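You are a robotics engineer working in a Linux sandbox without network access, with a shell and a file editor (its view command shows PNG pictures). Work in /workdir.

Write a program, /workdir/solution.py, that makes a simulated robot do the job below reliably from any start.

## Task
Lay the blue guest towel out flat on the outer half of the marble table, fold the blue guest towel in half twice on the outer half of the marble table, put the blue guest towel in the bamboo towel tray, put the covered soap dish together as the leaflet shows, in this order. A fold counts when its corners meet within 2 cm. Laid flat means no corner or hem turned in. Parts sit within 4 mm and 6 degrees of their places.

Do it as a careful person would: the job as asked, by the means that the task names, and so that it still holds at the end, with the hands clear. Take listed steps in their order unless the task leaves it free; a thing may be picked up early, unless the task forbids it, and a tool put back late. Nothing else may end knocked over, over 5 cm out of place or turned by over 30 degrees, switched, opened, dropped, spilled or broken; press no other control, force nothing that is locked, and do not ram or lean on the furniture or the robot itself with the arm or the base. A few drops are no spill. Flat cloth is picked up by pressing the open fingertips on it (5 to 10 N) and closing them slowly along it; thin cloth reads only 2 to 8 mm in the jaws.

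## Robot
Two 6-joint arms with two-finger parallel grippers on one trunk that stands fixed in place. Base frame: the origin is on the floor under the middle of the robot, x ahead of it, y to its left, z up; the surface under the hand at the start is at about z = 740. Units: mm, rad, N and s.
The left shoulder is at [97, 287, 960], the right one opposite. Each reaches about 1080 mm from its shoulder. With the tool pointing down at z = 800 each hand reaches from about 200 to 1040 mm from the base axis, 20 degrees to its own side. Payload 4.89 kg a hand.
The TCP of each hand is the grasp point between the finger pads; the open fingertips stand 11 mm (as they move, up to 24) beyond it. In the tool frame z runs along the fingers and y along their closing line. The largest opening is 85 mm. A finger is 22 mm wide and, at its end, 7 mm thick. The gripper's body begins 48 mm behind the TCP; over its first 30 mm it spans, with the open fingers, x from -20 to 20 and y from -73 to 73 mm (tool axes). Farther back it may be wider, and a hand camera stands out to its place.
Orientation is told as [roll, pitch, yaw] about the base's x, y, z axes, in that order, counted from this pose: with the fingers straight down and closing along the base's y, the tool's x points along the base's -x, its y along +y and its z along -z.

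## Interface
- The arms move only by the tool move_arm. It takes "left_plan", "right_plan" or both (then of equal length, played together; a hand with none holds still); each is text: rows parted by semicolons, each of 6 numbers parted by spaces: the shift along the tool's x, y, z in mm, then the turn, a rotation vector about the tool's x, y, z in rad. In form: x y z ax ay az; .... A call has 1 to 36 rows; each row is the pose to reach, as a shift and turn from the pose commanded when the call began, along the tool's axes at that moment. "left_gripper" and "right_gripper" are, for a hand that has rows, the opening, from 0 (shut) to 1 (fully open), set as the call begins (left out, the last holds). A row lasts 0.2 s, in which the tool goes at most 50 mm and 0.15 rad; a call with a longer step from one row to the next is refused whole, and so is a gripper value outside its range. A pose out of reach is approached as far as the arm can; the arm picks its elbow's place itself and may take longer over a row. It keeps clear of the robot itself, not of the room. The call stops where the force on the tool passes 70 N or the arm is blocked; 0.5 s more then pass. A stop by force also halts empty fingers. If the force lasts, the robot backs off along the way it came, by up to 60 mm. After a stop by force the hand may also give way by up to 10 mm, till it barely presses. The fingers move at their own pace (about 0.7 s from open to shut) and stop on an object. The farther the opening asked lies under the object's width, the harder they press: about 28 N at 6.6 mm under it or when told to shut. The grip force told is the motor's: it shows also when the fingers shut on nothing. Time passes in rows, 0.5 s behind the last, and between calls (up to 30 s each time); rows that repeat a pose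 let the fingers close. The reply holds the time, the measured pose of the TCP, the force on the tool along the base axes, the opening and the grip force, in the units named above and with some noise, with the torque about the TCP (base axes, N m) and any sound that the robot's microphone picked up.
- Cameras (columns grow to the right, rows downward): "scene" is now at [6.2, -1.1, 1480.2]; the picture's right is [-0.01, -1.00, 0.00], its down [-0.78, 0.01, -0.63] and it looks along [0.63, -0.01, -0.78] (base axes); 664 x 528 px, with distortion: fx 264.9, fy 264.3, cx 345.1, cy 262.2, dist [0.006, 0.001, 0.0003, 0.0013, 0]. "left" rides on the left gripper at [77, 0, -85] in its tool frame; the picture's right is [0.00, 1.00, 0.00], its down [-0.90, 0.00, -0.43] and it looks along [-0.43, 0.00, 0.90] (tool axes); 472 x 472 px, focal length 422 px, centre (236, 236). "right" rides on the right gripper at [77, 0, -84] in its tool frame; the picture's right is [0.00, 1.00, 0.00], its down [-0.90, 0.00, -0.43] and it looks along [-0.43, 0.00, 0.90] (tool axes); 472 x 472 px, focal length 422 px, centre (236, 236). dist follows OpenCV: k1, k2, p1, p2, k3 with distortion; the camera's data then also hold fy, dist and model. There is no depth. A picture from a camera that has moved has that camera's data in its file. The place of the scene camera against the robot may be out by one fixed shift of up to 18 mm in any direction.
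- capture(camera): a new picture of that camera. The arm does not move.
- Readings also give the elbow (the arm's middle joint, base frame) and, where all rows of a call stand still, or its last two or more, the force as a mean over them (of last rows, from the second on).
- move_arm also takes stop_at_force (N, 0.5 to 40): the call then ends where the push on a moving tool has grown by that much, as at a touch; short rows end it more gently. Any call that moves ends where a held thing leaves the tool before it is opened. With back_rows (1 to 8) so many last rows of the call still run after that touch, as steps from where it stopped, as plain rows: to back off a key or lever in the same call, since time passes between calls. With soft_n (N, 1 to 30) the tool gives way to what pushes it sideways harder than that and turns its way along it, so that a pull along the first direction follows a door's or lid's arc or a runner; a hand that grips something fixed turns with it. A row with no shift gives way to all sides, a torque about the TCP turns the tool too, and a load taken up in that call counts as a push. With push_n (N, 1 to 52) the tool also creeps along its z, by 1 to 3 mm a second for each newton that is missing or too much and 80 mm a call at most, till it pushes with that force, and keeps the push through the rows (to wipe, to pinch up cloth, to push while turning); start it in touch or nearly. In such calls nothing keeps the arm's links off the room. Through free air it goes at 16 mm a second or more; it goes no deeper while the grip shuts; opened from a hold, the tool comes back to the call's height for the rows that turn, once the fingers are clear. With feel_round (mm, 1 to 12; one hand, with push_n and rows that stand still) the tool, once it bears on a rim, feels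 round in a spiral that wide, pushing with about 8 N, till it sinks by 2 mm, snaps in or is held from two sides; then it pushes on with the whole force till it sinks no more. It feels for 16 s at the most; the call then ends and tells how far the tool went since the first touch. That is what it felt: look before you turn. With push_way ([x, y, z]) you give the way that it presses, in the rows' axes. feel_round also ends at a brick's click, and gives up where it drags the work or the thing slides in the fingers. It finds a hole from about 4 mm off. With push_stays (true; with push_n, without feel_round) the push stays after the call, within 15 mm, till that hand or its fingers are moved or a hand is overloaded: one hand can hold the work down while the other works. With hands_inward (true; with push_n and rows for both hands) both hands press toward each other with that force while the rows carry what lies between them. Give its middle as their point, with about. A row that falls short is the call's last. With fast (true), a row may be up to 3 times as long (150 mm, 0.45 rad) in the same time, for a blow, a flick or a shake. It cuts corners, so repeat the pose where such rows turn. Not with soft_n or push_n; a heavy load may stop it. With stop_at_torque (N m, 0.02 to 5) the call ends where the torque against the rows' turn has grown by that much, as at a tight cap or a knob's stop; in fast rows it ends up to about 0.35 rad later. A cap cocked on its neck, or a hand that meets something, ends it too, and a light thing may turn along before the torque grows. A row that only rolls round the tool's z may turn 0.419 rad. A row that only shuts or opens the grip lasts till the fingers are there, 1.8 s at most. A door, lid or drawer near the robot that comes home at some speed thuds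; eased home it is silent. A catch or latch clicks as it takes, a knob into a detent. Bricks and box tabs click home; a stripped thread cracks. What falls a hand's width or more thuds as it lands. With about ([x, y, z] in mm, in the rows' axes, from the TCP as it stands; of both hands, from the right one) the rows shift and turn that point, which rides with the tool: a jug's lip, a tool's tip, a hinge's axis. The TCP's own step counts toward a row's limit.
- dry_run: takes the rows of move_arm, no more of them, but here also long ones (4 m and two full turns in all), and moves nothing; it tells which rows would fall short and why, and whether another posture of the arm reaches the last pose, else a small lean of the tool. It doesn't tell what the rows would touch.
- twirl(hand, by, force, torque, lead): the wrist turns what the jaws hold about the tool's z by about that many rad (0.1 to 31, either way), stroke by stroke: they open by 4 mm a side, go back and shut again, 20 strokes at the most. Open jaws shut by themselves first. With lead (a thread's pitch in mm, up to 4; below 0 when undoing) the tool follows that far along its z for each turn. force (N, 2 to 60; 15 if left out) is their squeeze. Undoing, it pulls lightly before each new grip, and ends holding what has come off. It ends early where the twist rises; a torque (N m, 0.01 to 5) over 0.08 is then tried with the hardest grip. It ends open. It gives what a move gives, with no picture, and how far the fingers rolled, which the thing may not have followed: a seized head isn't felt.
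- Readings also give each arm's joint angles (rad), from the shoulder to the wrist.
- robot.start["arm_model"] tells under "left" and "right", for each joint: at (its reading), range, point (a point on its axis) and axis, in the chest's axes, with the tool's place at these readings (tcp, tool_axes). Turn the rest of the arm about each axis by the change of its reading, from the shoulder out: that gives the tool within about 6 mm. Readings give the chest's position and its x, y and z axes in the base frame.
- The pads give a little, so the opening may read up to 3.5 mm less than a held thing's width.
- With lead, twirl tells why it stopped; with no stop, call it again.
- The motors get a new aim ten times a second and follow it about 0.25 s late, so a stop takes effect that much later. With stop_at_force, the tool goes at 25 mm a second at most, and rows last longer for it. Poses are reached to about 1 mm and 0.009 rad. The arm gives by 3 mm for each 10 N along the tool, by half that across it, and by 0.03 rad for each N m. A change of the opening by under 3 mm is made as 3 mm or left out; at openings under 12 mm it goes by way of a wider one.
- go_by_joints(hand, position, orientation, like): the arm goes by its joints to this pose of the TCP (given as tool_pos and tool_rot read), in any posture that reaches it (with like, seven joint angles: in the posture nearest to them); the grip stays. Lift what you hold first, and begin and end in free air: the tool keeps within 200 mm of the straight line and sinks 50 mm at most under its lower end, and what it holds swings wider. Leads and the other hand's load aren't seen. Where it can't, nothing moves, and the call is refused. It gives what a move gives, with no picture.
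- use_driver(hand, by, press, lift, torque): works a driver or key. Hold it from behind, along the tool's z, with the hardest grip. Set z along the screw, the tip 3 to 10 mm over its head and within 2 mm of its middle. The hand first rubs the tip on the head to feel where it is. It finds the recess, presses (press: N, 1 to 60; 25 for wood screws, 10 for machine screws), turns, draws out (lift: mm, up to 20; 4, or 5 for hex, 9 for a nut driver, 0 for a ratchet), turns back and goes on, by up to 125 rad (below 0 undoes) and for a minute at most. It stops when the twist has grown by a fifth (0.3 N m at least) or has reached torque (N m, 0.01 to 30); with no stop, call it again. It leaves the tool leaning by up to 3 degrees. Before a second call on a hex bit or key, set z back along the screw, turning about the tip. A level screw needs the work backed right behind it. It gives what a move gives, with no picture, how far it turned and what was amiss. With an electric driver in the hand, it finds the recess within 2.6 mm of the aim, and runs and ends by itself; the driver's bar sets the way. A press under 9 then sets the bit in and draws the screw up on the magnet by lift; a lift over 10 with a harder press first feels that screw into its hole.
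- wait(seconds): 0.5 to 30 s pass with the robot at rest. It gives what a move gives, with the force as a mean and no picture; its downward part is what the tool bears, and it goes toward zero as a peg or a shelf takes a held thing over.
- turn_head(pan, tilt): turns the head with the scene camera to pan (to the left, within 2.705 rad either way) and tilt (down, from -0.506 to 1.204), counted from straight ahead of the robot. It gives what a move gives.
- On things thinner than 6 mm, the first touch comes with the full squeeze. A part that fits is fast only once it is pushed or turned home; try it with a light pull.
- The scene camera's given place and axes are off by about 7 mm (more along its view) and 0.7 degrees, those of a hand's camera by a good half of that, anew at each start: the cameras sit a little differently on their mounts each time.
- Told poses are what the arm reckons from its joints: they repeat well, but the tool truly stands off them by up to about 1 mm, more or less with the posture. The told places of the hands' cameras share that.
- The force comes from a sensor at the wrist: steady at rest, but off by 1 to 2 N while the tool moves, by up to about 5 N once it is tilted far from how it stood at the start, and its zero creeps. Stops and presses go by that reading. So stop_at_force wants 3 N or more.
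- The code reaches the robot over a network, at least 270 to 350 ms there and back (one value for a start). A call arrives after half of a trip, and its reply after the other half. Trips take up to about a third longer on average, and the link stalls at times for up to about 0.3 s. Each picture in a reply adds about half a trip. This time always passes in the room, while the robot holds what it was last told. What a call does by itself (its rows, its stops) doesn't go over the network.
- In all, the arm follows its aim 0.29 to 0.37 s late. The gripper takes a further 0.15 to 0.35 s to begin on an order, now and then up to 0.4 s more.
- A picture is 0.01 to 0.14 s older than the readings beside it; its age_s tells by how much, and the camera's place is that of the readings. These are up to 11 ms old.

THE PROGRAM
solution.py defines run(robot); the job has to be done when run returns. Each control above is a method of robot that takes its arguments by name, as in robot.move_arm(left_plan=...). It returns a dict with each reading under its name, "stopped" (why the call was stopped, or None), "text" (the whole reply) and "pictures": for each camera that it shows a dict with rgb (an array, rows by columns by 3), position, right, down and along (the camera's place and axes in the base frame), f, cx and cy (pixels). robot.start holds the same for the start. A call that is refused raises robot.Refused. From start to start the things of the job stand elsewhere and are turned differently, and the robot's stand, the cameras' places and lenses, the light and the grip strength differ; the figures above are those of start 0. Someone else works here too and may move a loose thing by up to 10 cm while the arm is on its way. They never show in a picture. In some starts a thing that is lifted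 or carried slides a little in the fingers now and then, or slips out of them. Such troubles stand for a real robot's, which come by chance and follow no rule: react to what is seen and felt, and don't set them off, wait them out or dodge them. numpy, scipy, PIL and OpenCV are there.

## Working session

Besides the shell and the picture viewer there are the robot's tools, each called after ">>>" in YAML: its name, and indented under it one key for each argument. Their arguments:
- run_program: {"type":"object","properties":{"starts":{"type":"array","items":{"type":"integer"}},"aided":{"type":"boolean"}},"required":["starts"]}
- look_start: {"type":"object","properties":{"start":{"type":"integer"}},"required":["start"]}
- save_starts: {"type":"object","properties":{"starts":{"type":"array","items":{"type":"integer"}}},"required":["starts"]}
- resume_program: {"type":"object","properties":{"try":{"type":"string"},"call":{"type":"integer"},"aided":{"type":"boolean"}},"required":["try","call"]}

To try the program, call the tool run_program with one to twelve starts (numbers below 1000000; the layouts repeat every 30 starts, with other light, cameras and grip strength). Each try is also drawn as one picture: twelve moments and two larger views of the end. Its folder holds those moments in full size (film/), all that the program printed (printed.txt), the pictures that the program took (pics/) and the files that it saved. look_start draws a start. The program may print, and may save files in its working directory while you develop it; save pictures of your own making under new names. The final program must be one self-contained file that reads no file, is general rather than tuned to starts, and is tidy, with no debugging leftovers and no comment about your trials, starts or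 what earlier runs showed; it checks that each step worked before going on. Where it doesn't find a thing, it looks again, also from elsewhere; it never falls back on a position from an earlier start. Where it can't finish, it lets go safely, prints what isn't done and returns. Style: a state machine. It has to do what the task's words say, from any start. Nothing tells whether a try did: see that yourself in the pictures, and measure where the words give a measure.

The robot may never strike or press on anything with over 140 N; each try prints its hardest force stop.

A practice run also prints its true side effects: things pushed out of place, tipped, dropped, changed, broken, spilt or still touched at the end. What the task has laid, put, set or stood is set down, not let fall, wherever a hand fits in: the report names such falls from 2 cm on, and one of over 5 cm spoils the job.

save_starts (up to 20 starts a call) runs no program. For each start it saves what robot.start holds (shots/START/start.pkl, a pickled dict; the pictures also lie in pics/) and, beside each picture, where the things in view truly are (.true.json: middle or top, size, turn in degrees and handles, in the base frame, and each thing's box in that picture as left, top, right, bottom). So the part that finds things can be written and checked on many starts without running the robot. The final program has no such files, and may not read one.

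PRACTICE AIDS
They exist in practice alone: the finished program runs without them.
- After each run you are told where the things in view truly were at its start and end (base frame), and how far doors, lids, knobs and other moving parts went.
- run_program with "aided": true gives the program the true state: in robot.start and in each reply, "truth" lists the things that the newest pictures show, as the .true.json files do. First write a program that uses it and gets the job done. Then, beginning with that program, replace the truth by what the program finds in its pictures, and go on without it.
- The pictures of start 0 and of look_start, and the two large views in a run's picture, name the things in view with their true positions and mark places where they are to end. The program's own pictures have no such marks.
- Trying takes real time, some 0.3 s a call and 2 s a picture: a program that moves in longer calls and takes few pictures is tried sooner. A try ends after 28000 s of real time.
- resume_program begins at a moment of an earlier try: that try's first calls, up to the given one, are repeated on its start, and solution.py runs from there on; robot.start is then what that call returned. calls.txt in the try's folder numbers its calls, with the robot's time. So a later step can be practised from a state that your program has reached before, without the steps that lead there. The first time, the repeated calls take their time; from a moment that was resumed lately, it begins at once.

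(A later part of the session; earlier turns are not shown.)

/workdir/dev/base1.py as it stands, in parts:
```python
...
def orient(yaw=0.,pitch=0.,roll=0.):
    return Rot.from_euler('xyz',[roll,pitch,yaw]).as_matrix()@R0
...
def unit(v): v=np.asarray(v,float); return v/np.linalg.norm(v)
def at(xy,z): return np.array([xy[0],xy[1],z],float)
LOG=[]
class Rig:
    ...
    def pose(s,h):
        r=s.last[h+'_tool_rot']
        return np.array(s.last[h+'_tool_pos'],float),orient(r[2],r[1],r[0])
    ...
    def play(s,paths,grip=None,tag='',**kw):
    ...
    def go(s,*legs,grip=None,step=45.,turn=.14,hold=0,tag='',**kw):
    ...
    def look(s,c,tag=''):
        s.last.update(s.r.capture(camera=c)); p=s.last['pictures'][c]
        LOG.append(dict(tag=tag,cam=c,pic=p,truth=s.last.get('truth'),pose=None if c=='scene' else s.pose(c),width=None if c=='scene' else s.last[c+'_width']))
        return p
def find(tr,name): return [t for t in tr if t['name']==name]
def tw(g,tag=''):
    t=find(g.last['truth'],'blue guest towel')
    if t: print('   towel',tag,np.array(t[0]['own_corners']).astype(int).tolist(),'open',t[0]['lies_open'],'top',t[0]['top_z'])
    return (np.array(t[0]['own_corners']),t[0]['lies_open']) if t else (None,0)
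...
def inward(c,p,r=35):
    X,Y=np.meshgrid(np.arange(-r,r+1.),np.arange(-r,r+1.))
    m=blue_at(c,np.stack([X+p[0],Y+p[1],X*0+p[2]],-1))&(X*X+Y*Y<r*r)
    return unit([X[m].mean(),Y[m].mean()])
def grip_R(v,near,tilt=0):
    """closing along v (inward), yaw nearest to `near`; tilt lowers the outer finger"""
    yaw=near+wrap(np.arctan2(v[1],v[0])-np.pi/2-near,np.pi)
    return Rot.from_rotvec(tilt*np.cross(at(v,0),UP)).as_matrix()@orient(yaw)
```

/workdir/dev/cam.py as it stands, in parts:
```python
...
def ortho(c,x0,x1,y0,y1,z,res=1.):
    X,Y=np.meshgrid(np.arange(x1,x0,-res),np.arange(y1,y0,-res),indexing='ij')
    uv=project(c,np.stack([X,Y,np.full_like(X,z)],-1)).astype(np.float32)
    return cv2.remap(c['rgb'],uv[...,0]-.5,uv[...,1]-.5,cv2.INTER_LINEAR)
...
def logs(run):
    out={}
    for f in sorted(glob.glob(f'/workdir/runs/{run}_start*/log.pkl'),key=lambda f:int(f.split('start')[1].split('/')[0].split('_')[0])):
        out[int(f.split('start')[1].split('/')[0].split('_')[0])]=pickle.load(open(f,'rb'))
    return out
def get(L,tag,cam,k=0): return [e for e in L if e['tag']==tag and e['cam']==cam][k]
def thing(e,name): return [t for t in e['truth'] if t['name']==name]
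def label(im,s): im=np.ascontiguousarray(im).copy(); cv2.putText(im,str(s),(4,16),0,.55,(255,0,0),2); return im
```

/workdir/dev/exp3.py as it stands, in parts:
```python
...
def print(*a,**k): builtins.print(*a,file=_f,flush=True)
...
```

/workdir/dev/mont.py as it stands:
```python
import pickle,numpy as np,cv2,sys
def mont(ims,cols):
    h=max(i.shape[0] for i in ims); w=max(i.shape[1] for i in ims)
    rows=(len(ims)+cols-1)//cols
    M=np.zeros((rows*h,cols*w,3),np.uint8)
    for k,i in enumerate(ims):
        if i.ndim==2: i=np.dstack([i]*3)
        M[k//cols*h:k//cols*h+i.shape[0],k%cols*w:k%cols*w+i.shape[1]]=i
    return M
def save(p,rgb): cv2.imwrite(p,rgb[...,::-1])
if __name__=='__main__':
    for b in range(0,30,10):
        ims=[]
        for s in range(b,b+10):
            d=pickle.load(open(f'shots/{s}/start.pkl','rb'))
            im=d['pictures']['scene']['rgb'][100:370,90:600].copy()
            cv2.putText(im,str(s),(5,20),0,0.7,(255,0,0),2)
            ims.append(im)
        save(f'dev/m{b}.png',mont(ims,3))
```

View /workdir/start0/pics/000_scene.png

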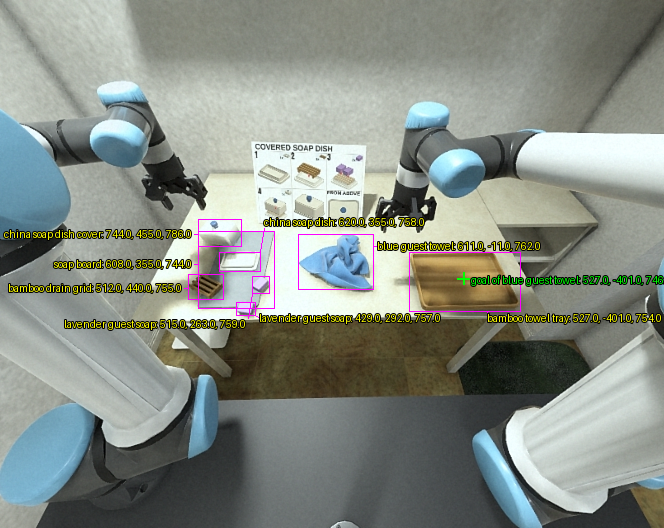

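```bash
cd /workdir && python -c "
import sys; sys.path.insert(0,'dev')
from cam import *
L=logs('008')[12]
print([(e['tag'],e['cam']) for e in L])
ims=[label(e['pic']['rgb'],e['tag']+' '+e['cam']) for e in L if e['cam']!='scene' and e['tag'] in ('flat','F1push','F1shut','F1arc','F1end','F1open','fold1')]
ims=[cv2.resize(i,None,fx=.8,fy=.8,interpolation=cv2.INTER_AREA) for i in ims]
save('dev/a.png',mont(ims,5))
ims=[label(e['pic']['rgb'],e['tag']+' '+e['cam']) for e in L if e['cam']!='scene' and (e['tag'].startswith('F2') or e['tag'].startswith('C') or e['tag'] in('fold2','tray'))]
ims=[cv2.resize(i,None,fx=.8,fy=.8,interpolation=cv2.INTER_AREA) for i in ims]
save('dev/b.png',mont(ims,5))
"
```

```text
[('first', 'left'), ('first', 'right'), ('Apush', 'left'), ('Apush', 'right'), ('Ashut', 'left'), ('Ashut', 'right'), ('hang', 'scene'), ('laid', 'left'), ('laid', 'right'), ('opened', 'left'), ('opened', 'right'), ('flat', 'left'), ('flat', 'right'), ('F1push', 'left'), ('F1push', 'right'), ('F1shut', 'left'), ('F1shut', 'right'), ('F1arc', 'left'), ('F1arc', 'right'), ('F1end', 'left'), ('F1end', 'right'), ('F1open', 'left'), ('F1open', 'right'), ('fold1', 'left'), ('fold1', 'right'), ('F2push', 'left'), ('F2shut', 'left'), ('F2mid', 'left'), ('F2mid', 'scene'), ('F2arc', 'left'), ('F2end', 'left'), ('F2open', 'left'), ('fold2', 'right'), ('Cpush', 'right'), ('Cshut', 'right'), ('Chang', 'right'), ('Chang', 'left'), ('Chang', 'scene'), ('Cend', 'right'), ('Copen', 'right'), ('tray', 'right')]
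```

View /workdir/dev/a.png

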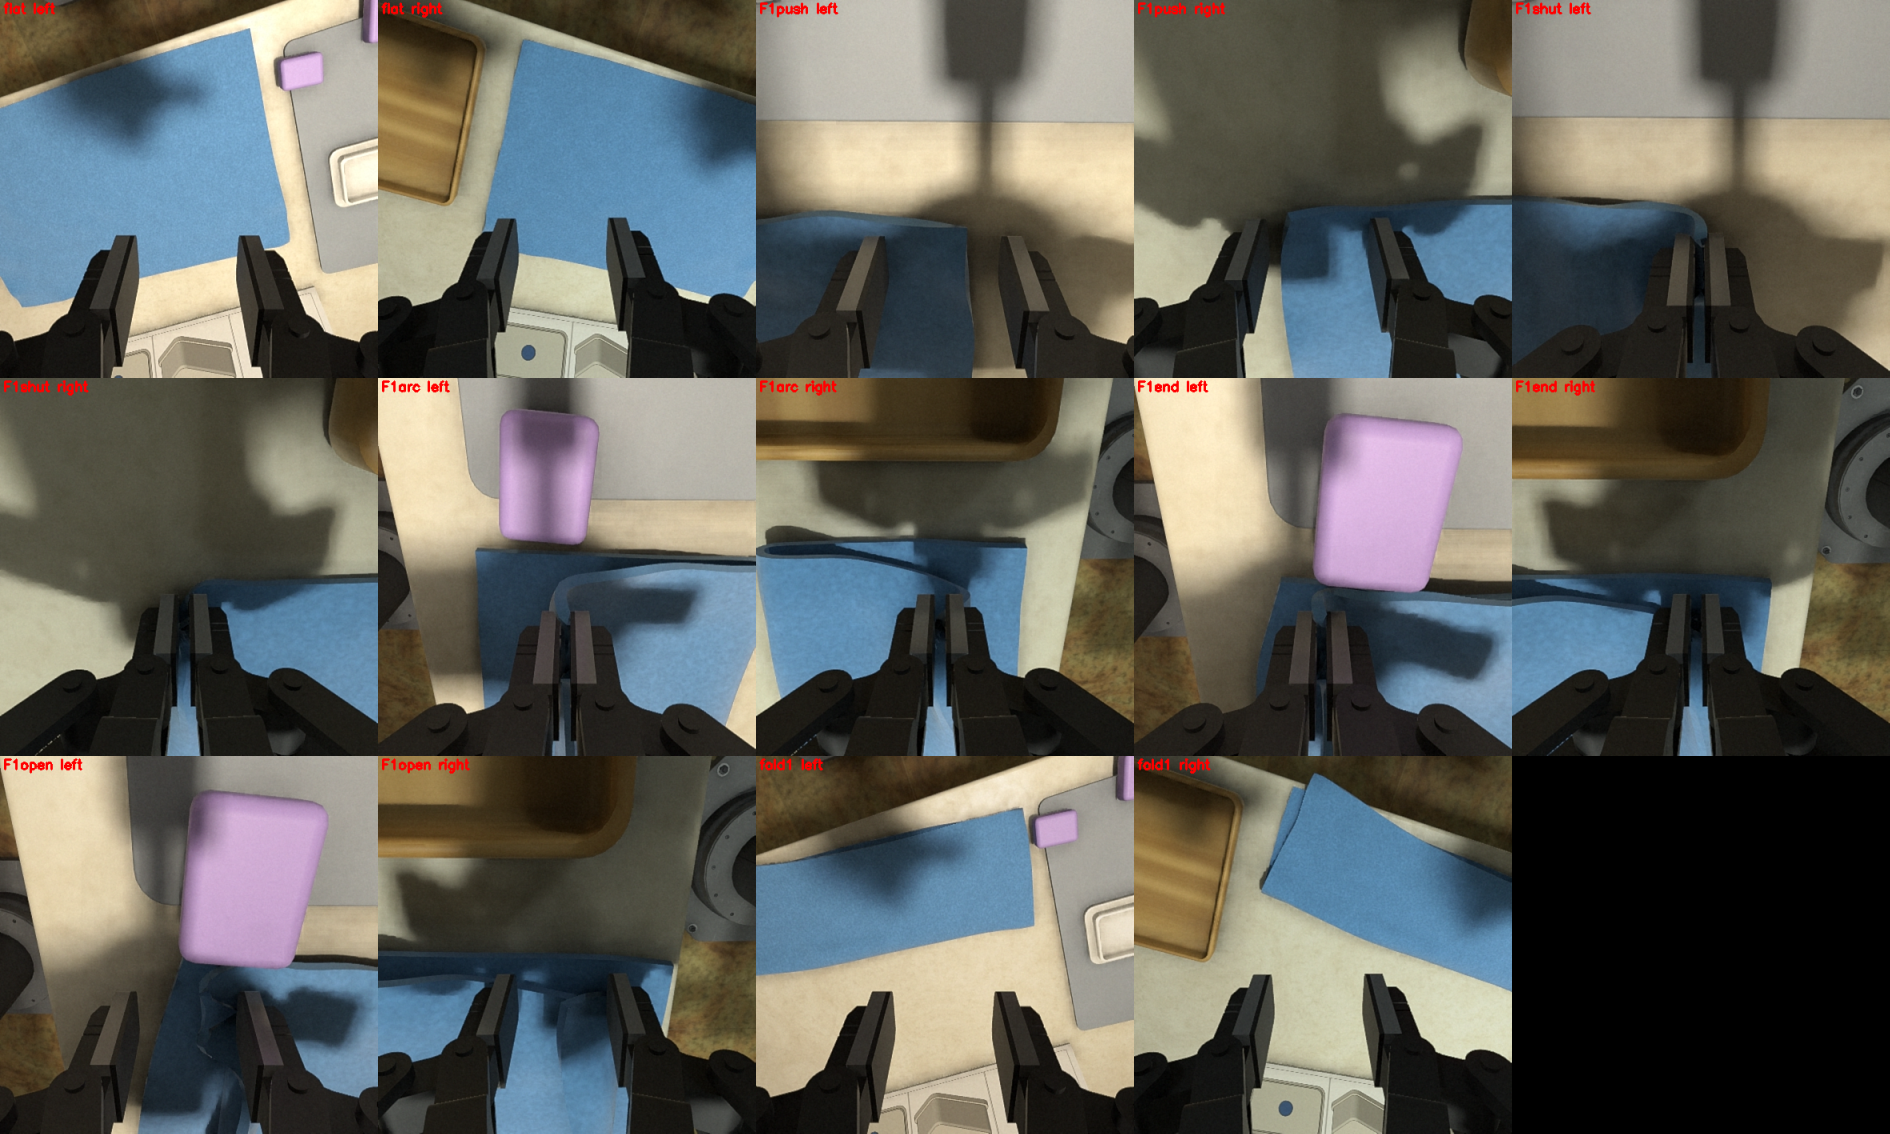

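View /workdir/dev/b.png

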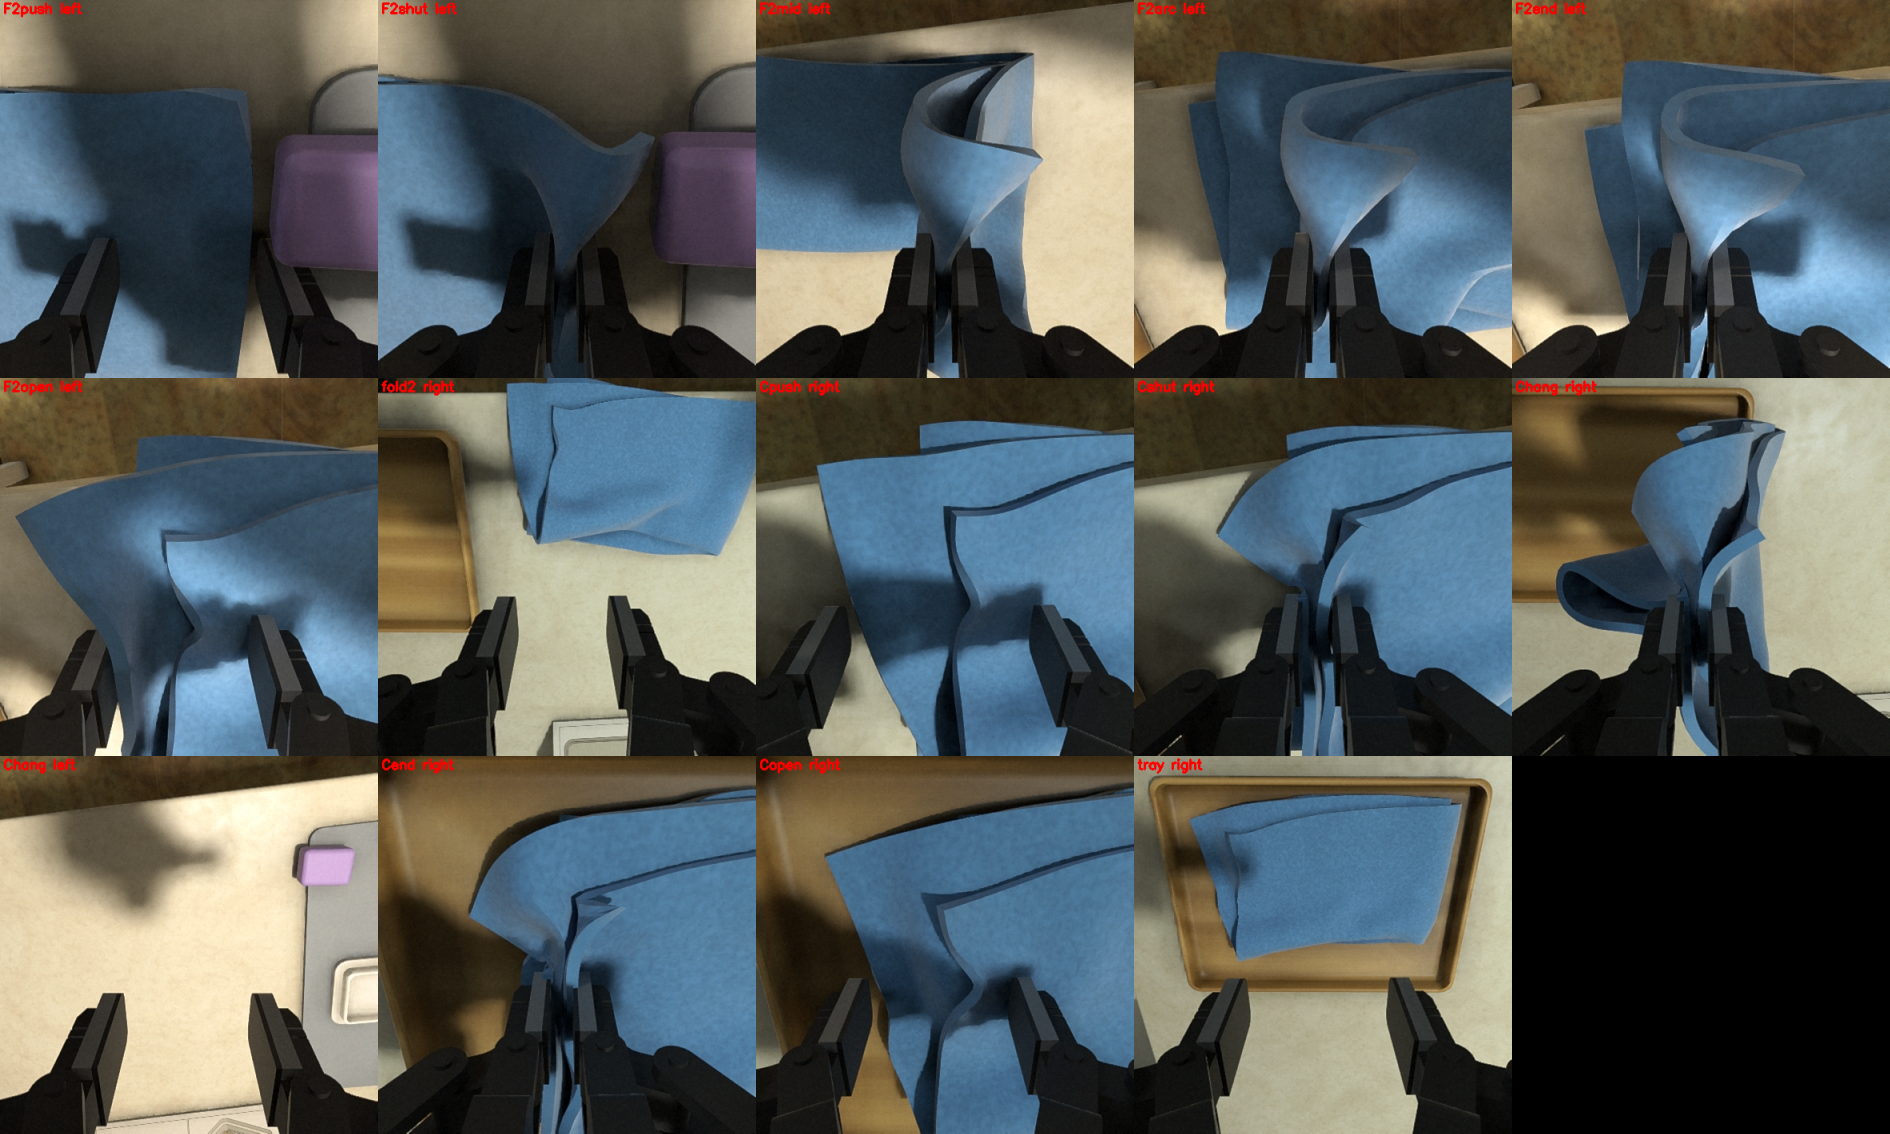

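```bash
cd /workdir && python -c "
import sys; sys.path.insert(0,'dev')
from cam import *
D=logs('007')
ims=[]
for s,L in D.items():
    e=get(L,'top','right'); t=thing(e,'blue guest towel')[0]; C=np.array(t['own_corners'],float)
    m=C.mean(0)
    x0,x1,y0,y1=m[0]-190,m[0]+190,m[1]-160,m[1]+220
    o=ortho(e['pic'],x0,x1,y0,y1,748,res=.85).copy()
    o=np.clip(o.astype(float)*(200/np.percentile(o,90)),0,255).astype(np.uint8)
    for k,c in enumerate(C):
        p=(int((y1-c[1])/.85),int((x1-c[0])/.85)); cv2.circle(o,p,3,(255,0,0),1); cv2.putText(o,'%d:%d'%(k,c[2]-740),(p[0]+6,p[1]),0,.45,(255,0,0),1)
    ims.append(label(o,s))
save('dev/a.png',mont(ims,4))
"
```

```text
(no output)
```

View /workdir/dev/a.png

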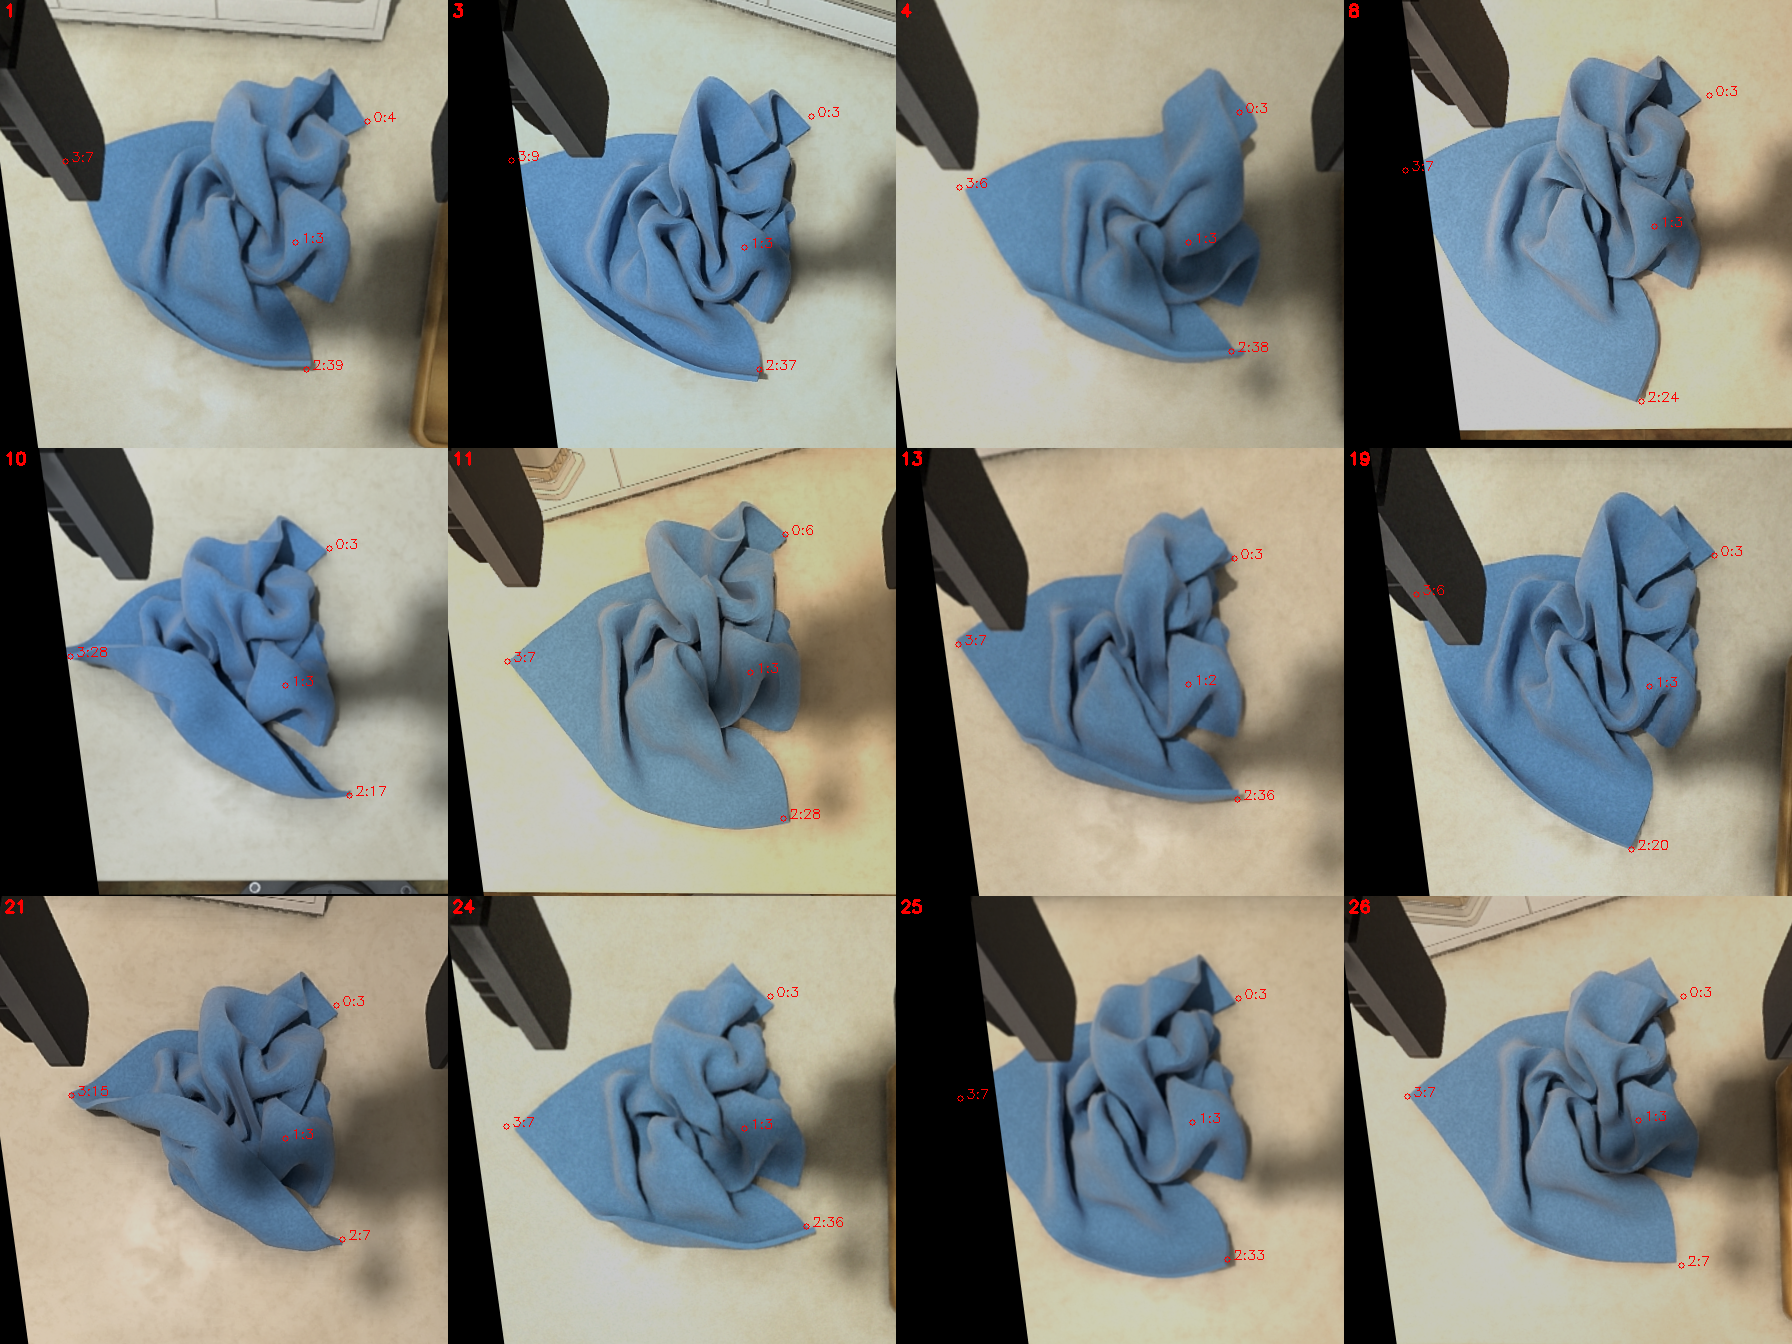

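```bash
cd /workdir && for s in 0 4 10 14 21; do sed -n 4,9p runs/008_start$s/log.txt | cut -c1-200 | sed 's/l \[.*| r/r/' ; done; python -c "
import sys; sys.path.insert(0,'dev')
from cam import *
D=logs('008')
ims=[]
for tag in ('Apush','Ashut'):
  for s,L in D.items():
    ims.append(label(get(L,tag,'right')['pic']['rgb'][60:400,80:392],'%s %d'%(tag,s)))
for tag in ('Apush','Ashut'):
  for s,L in D.items():
    ims.append(label(get(L,tag,'left')['pic']['rgb'][60:400,80:392],'%s %d'%(tag,s)))
save('dev/a.png',mont(ims,6))
"
```

```text
  6.7 A down r [713.4 -70.6 772.8] F[0.  0.1 1.5] w35.9 g0 
  8.3 push r [713.3 -70.5 770.4] F[-0.4 -0.1  4. ] w35.9 g0 
   towel Apush [[718, -75, 743], [601, -56, 743], [504, -104, 762], [613, 149, 749]] open 0.3 top 812.0
 11.9 shut r [713.8 -70.4 769. ] F[0.8 0.5 6.3] w0.0 g23 
   towel Ashut [[718, -88, 743], [601, -60, 743], [515, -95, 775], [612, 139, 747]] open 0.31 top 811.0
 16.4 lift r [ 462.2 -168.7 1096.3] F[0.4 0.1 0.2] w0.0 g23 
  5.7 A down r [705.7 -65.2 774.5] F[0.7 0.  7.8] w36.0 g0 
  7.2 push r [705.5 -65.  774.5] F[ 0.7 -0.1  7.4] w36.0 g0 
   towel Apush [[707, -70, 743], [595, -27, 743], [503, -64, 778], [642, 167, 747]] open 0.29 top 809.0
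 10.2 shut r [704.9 -64.2 775.2] F[-0.1  1.8  6.4] w0.0 g36 
   towel Ashut [[707, -87, 743], [597, -29, 742], [507, -57, 775], [639, 158, 746]] open 0.32 top 804.0
 14.5 lift r [ 463.7  -91.7 1096.9] F[-0.3 -0.5 -0.6] w0.0 g35 
  6.0 A down r [585.5  18.5 771.8] F[-0.2 -0.2  0.1] w36.0 g0 
  7.5 push r [585.6  18.7 766.2] F[-1.  -0.9  5.1] w36.5 g0 
   towel Apush [[587, 14, 743], [470, 50, 743], [361, 17, 776], [503, 227, 756]] open 0.28 top 802.0
 10.7 shut r [586.6  19.1 767.4] F[-1.2  1.   6.6] w0.0 g23 
   towel Ashut [[585, 19, 741], [471, 50, 743], [365, 17, 776], [489, 224, 752]] open 0.28 top 800.0
 15.0 lift r [ 363.8 -103.9 1098.5] F[-0.4 -0.1 -0.2] w0.0 g22 
  6.5 A down r [718.4  88.8 772. ] F[ 0.6 -0.3  0.5] w36.4 g0 
  8.0 push r [718.6  89.2 766.4] F[-1.2 -0.5  5.7] w36.4 g0 
   towel Apush [[722, 84, 743], [610, 139, 743], [480, 148, 743], [682, 340, 748]] open 0.34 top 811.0
 11.1 shut r [718.4  89.7 767.1] F[0.5 0.8 6.7] w0.0 g25 
   towel Ashut [[721, 88, 741], [610, 138, 743], [475, 165, 743], [678, 331, 749]] open 0.35 top 809.0
 15.7 lift r [ 463.8  -37.7 1096.2] F[ 0.   0.1 -0.5] w0.0 g25 
  5.5 A down r [707.5 101.7 772. ] F[-0.1  0.   0.5] w36.0 g0 
  7.1 push r [707.5 101.8 766.3] F[-0.7 -1.1  5. ] w36.0 g0 
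   towel Apush [[712, 97, 743], [597, 135, 743], [511, 91, 749], [627, 321, 746]] open 0.25 top 810.0
 10.4 shut r [707.7 102.5 767. ] F[0.7 1.2 6.2] w0.0 g34 
   towel Ashut [[713, 103, 742], [598, 133, 743], [512, 91, 749], [634, 310, 757]] open 0.26 top 807.0
 15.0 lift r [ 463.3   32.  1097.5] F[ 0.   0.1 -0.2] w0.0 g33 
```

View /workdir/dev/a.png

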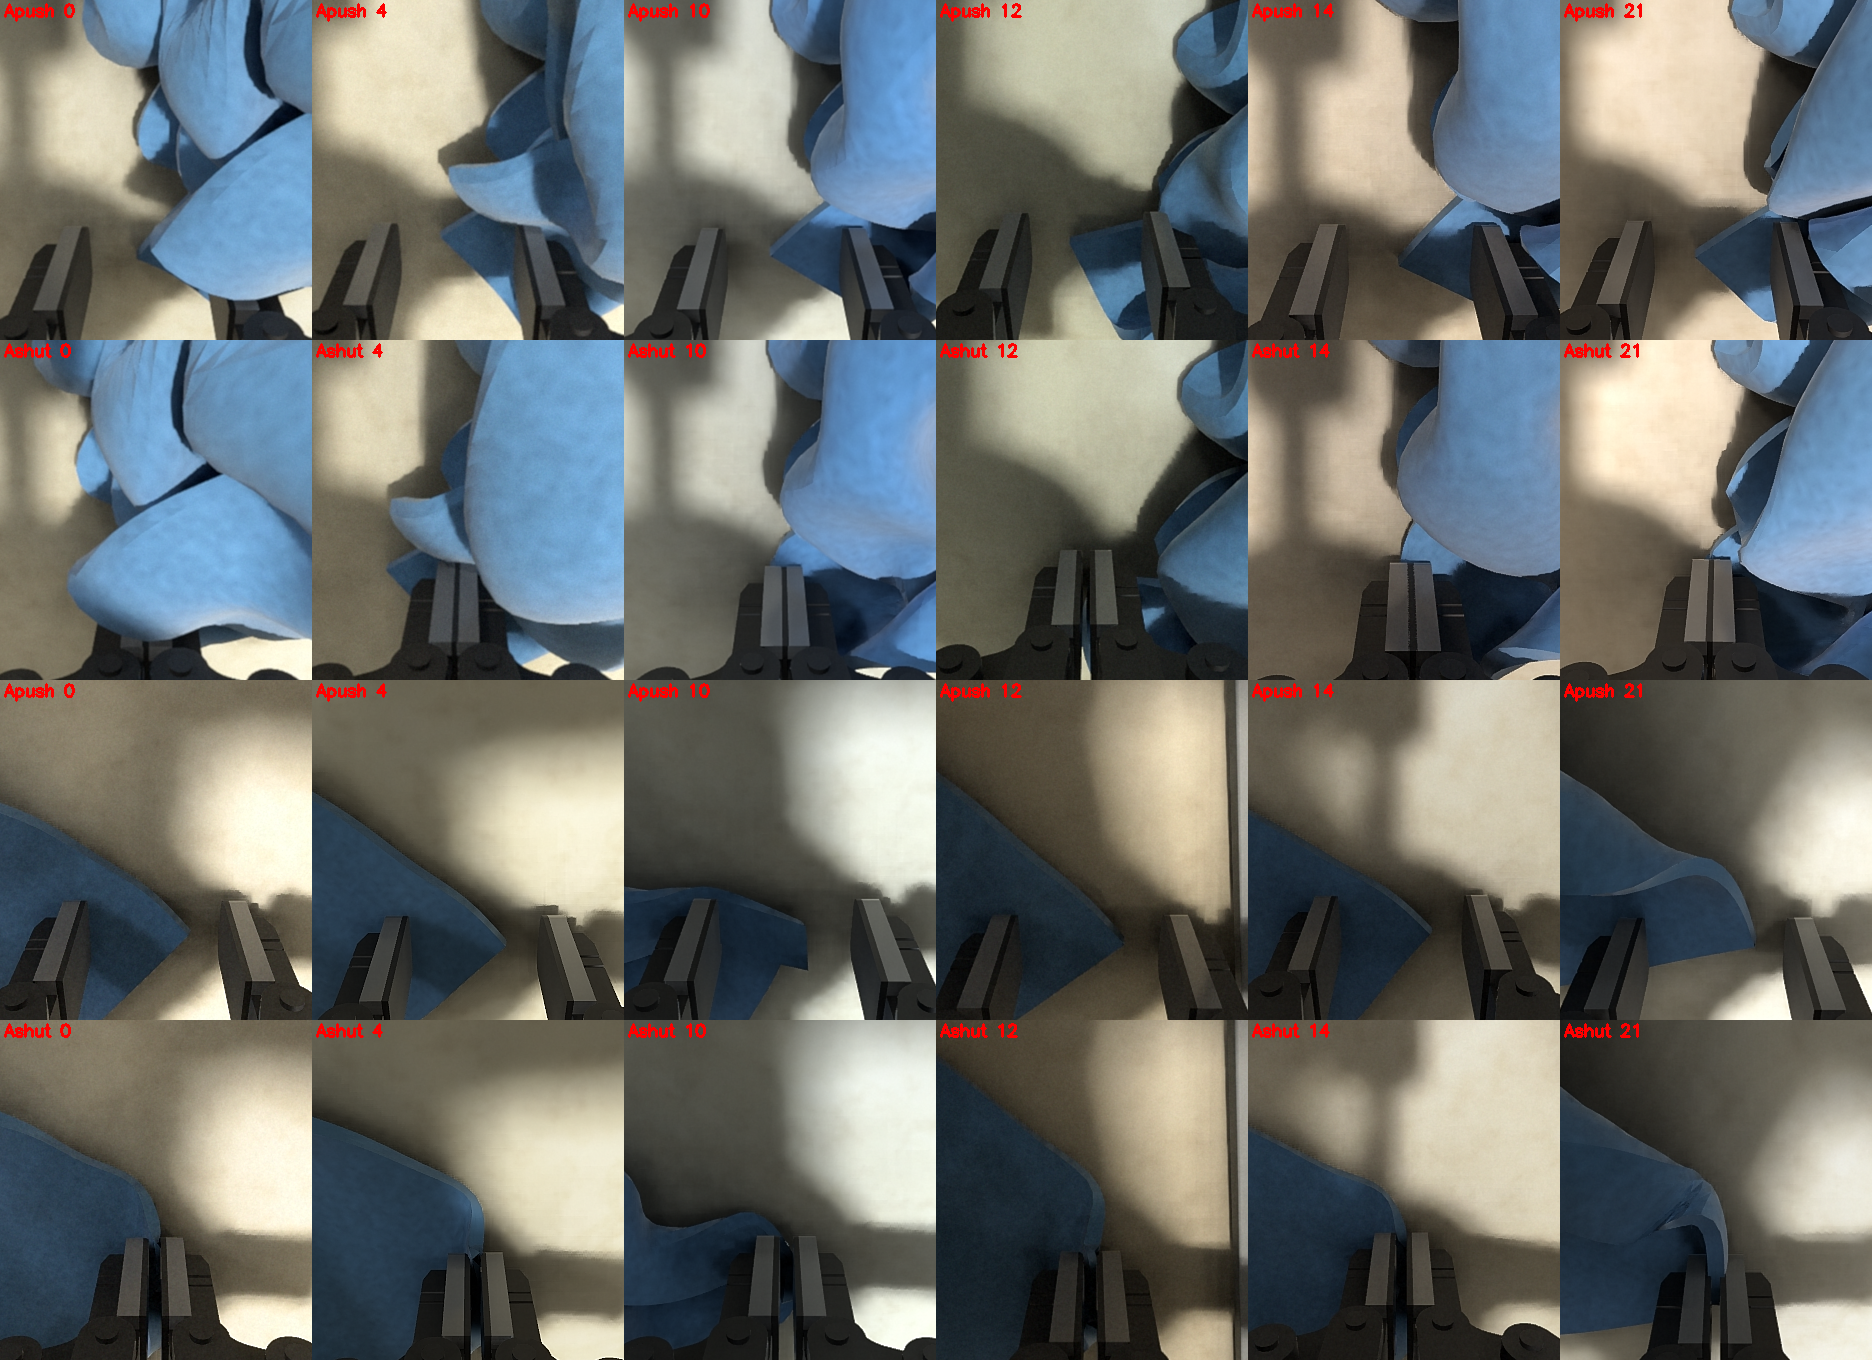

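```bash
cd /workdir && cat dev/base1.py > dev/exp4.py && cat >> dev/exp4.py <<'EOF'
def looks(g,tag,hs=HANDS):
    for h in hs: g.look(h,tag)
    return tw(g,tag)
def tipl(w): return np.interp(w,[0,30,50,60,70,85],[24,23.5,21,19,16,11])
def pinch(g,T,z,tag,f=7,rows=3,see=True):
    # T: hand -> (centre xy, R, w)
    P={h:at(p,z)-R[:,2]*tipl(w) for h,(p,R,w) in T.items()}
    g.go({h:(P[h]+60*UP,T[h][1]) for h in T},{**{h:(P[h],None) for h in T},'step':30},grip={h:T[h][2] for h in T},tag=tag+' down')
    for k in range(3):
        o=g.play({h:[g.cmd[h]]*rows for h in T},push_n=f,tag='push')
        if min(o[h+'_ft_force'][2] for h in T)>3: break
    o=g.play({h:[g.cmd[h]]*2 for h in T},{h:0 for h in T},push_n=f,tag='shut')
    if see: looks(g,tag+'shut',list(T))
    return o
def over(g,tx,ty,tag):
    g.go({h:(g.cmd[h][0]+UP*80,None) for h in HANDS},{'left':([tx-150,ty+150,1080],orient(-.6)),'right':([tx-150,ty-150,1080],orient(.6))},tag='over')
    return looks(g,tag)
def lean(R,d,a):
    """wrist leans toward direction d by a"""
    return Rot.from_rotvec(a*np.cross(UP,at(d,0))).as_matrix()@R
def laydown(g,P,d,L,zb,tilt,zend=14,tag='lay'):
    # P: hand -> xy where the hem is to lie; d: way of laying; L: hanging length under the tips
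    Q={h:g.cmd[h][1] for h in P}; legs=[]
    for s,z,a,st in ((-6,L+14,0,40),(4,L-8,.1,15),(L-24,zend+14,1,22),(L-4,zend,1,12)):
        leg={'step':st}
        for h in P:
            R=lean(Q[h],d,a*tilt); leg[h]=(at(P[h]+d*s,zb+z)-R[:,2]*24,R)
        legs.append(leg)
    return g.go(*legs,tag=tag)
def letgo(g,hs,w,tag):
    g.play({h:[g.cmd[h]] for h in hs},{h:w for h in hs},tag='open'); looks(g,tag,hs)
    g.go({**{h:(g.cmd[h][0]-g.cmd[h][1][:,2]*45,None) for h in hs},'step':15},tag='off')
def err(C): return np.round(C-C[1]).astype(int).tolist()
def job(robot):
    g=Rig(robot); mock=type(robot).__name__=='Mock'
    C,_=tw(g); b=find(g.last['truth'],'soap board')[0]['centre']; tx,ty=b[0]+5,b[1]-355
    key=(int(tx),int(ty)); var={(613,0):0,(613,50):1,(513,50):2,(613,200):3,(613,100):1,(613,150):2}[key]; print('variant',var); ty+={(613,0):-5,(613,50):25,(513,50):10,(613,200):-3,(613,100):-5,(613,150):-20}[key]
    g.go({'left':([tx-130,ty+170,1100],orient()),'right':([tx-130,ty-150,1100],orient())})
    C,op=looks(g,'first')
    for rnd in range(3):
        pic={h:g.last['pictures'].get(h) for h in HANDS}
        pic={h:[e for e in LOG if e['cam']==h][-1]['pic'] for h in HANDS}
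        T={}
        for h,k,near,w,d in (('left',3,-.3,50,38),('right',0,.3,66,54) if rnd==0 else ('right',0,.3,50,38)):
            v=inward(pic[h] if not mock else robot.start['pictures']['scene'],C[k],45); T[h]=(C[k][:2]+v*(d-w/2),grip_R(v,near),w)
        o=pinch(g,T,750,'A')
        if min(o['left_width'],o['right_width'])<1:
            g.play({h:[g.cmd[h]] for h in HANDS},{h:50 for h in HANDS},tag='open'); C,op=over(g,tx,ty,'miss'); continue
        RL=grip_R(unit([-1,-1]),-.7); RR=grip_R(unit([-1,1]),.7)
        g.go({**{h:(g.cmd[h][0]+UP*80,None) for h in HANDS},'step':30},{'left':([tx-150,ty+150,1100],RL),'right':([tx-150,ty-150,1100],RR)},step=40,tag='lift')
        g.go({'left':([tx-150,ty+225,1100],None),'right':([tx-150,ty-225,1100],None)},step=5,stop_at_force=3,tag='stretch')
        g.look('scene','hang'); tw(g,'hang')
        half=np.linalg.norm(g.pose('left')[0]-g.pose('right')[0])/2-1; print('span',2*half)
        def both(x,z,**k): return {'left':([tx+x,ty+half,z],None),'right':([tx+x,ty-half,z],None),**k}
        g.go(both(-205,1075),both(-195,1035,step=20),both(45,790),both(78,772,step=15),step=30,tag='lay')
        g.play({h:[g.cmd[h]] for h in HANDS},{h:45 for h in HANDS},tag='open')
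        C,op=over(g,tx,ty,'flat')
        if mock or op>.96 and abs(np.linalg.norm(C[3]-C[0])-445)<20 and min(np.linalg.norm(C[3]-C[2]),np.linalg.norm(C[1]-C[0]))>275: break
    else: return
    if mock: C=np.array([[tx+90,ty-220,743],[tx-200,ty-220,743],[tx-200,ty+220,743],[tx+90,ty+220,743]])
    # fold 1
    w,tilt,ins=[(56,0,30),(56,.5,30),(44,.5,22),(66,.5,45)][var]
    A=(C[2]+C[3])[:2]/2; B=(C[0]+C[1])[:2]/2; u=unit(A-B); v=np.array([-u[1],u[0]])
    pinch(g,{'left':(A-u*ins,grip_R(v,-1.57),w),'right':(B+u*ins,grip_R(v,1.57),w)},748,'F1')
    L=148-w/2+3; half=np.linalg.norm(g.pose('left')[0]-g.pose('right')[0])/2+1
    g.go({h:(g.cmd[h][0]+UP*40,None) for h in HANDS},{'left':([tx-40,ty+half,764+L+20],orient(-np.pi/2)),'right':([tx-40,ty-half,764+L+20],orient(np.pi/2))},step=20,tag='lift')
    looks(g,'F1hang'); g.look('scene','F1hang')
    laydown(g,{'left':np.array([tx,ty+half]),'right':np.array([tx,ty-half])},np.array([-1.,0]),L,740,tilt); looks(g,'F1end',['right'])
    letgo(g,HANDS,36,'F1open')
    C,op=over(g,tx,ty,'fold1')
    print('fold1 err',C[3]-C[2],C[0]-C[1])
    if mock: C=np.array([[tx,ty-220,743],[tx,ty-220,743],[tx,ty+220,743],[tx,ty+220,743]])
    # fold 2
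    w,tilt=[(70,0),(70,.5),(60,.5),(84,.5)][var]
    A=(C[2]+C[3])[:2]/2; B=(C[0]+C[1])[:2]/2; u=unit(A-B); n=np.array([-u[1],u[0]])
    M=(A+B)/2+n*72
    g.go({'left':([tx-130,ty+330,950],orient(-1.2)),'right':(at(M,900),grip_R(u,0))})
    pinch(g,{'right':(M,grip_R(u,0),w)},754,'F2')
    L=222-w/2+3
    g.go({'right':(g.cmd['right'][0]+UP*40,None)},{'right':([tx-75,ty+40,764+L+25],orient())},step=22,tag='lift')
    looks(g,'F2hang'); g.look('scene','F2hang')
    laydown(g,{'right':np.array([tx-75,ty+110])},np.array([0,-1.]),L,740,tilt,18); looks(g,'F2end',['right'])
    letgo(g,['right'],45,'F2open')
    g.go({'right':([tx-130,ty,960],orient())})
    C,_=looks(g,'fold2',['right']); print('fold2 err',err(C))
    # carry by the fold
    w,d,tl=[(60,45,.2),(70,55,.2),(60,45,.2),(84,65,.2)][var]
    tray=np.array(find(robot.start['truth'],'tray')[0]['top'])
    u=np.array([0,1.]); F=np.array([tx-75,C[:,1].mean()-216])
    pinch(g,{'right':(F+u*(d-w/2),grip_R(u,0,tl),w)},762,'C',rows=5)
    L=222-d/2
    p=g.cmd['right'][0]
    g.go({'right':(p+[0,15,60],None),'step':25},{'right':(p+[0,90,L+30],orient())},{'right':(at(tray+[0,100,0],764+L+50),None)},step=35,tag='carry'); looks(g,'Chang',['right']); g.look('scene','Chang')
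    laydown(g,{'right':tray[:2]+[0,110]},np.array([0,-1.]),L,746,tilt,20); looks(g,'Cend',['right'])
    letgo(g,['right'],45,'Copen')
    g.go({'right':(at(tray+[-50,0,0],960),orient())})
    C,_=looks(g,'tray',['right']); print('tray err',err(C))
    # rub test
    p=C.mean(0)[:2]+[-30,-40]
    g.go({'right':(at(p,840),None)},{'right':(at(p,786),None)},grip={'right':30})
    g.play({'right':[g.cmd['right']]*5},push_n=3,tag='push')
    g.go({'right':(g.cmd['right'][0]+[0,12,0],None)},step=4,push_n=3,tag='rub')
    g.go({'right':(g.cmd['right'][0]+[0,0,60],None)},{'right':(at(tray+[-50,0,0],960),orient())})
    C,_=looks(g,'rub',['right']); print('rub err',err(C))
def run(robot):
    t0=time.time()
    try: job(robot)
    finally:
        pickle.dump(LOG,open('log.pkl','wb')); print('wall',time.time()-t0)
EOF
cp dev/exp4.py solution.py && python dev/mock.py 12 && tail -5 /tmp/mock/log.txt
```

```text
sim time 118.04999999999995
114.1 rub r [574.2 128.5 786. ] F[0. 0. 0.] w30.0 g0 
117.7  r [ 487. -306.  960.] F[0. 0. 0.] w30.0 g0 
   towel rub [[716, 85, 743], [602, 119, 742], [474, 94, 763], [625, 328, 746]] open 0.33 top 804.0
rub err [[114, -34, 1], [0, 0, 0], [-128, -25, 21], [23, 209, 4]]
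wall 0.052480220794677734
```

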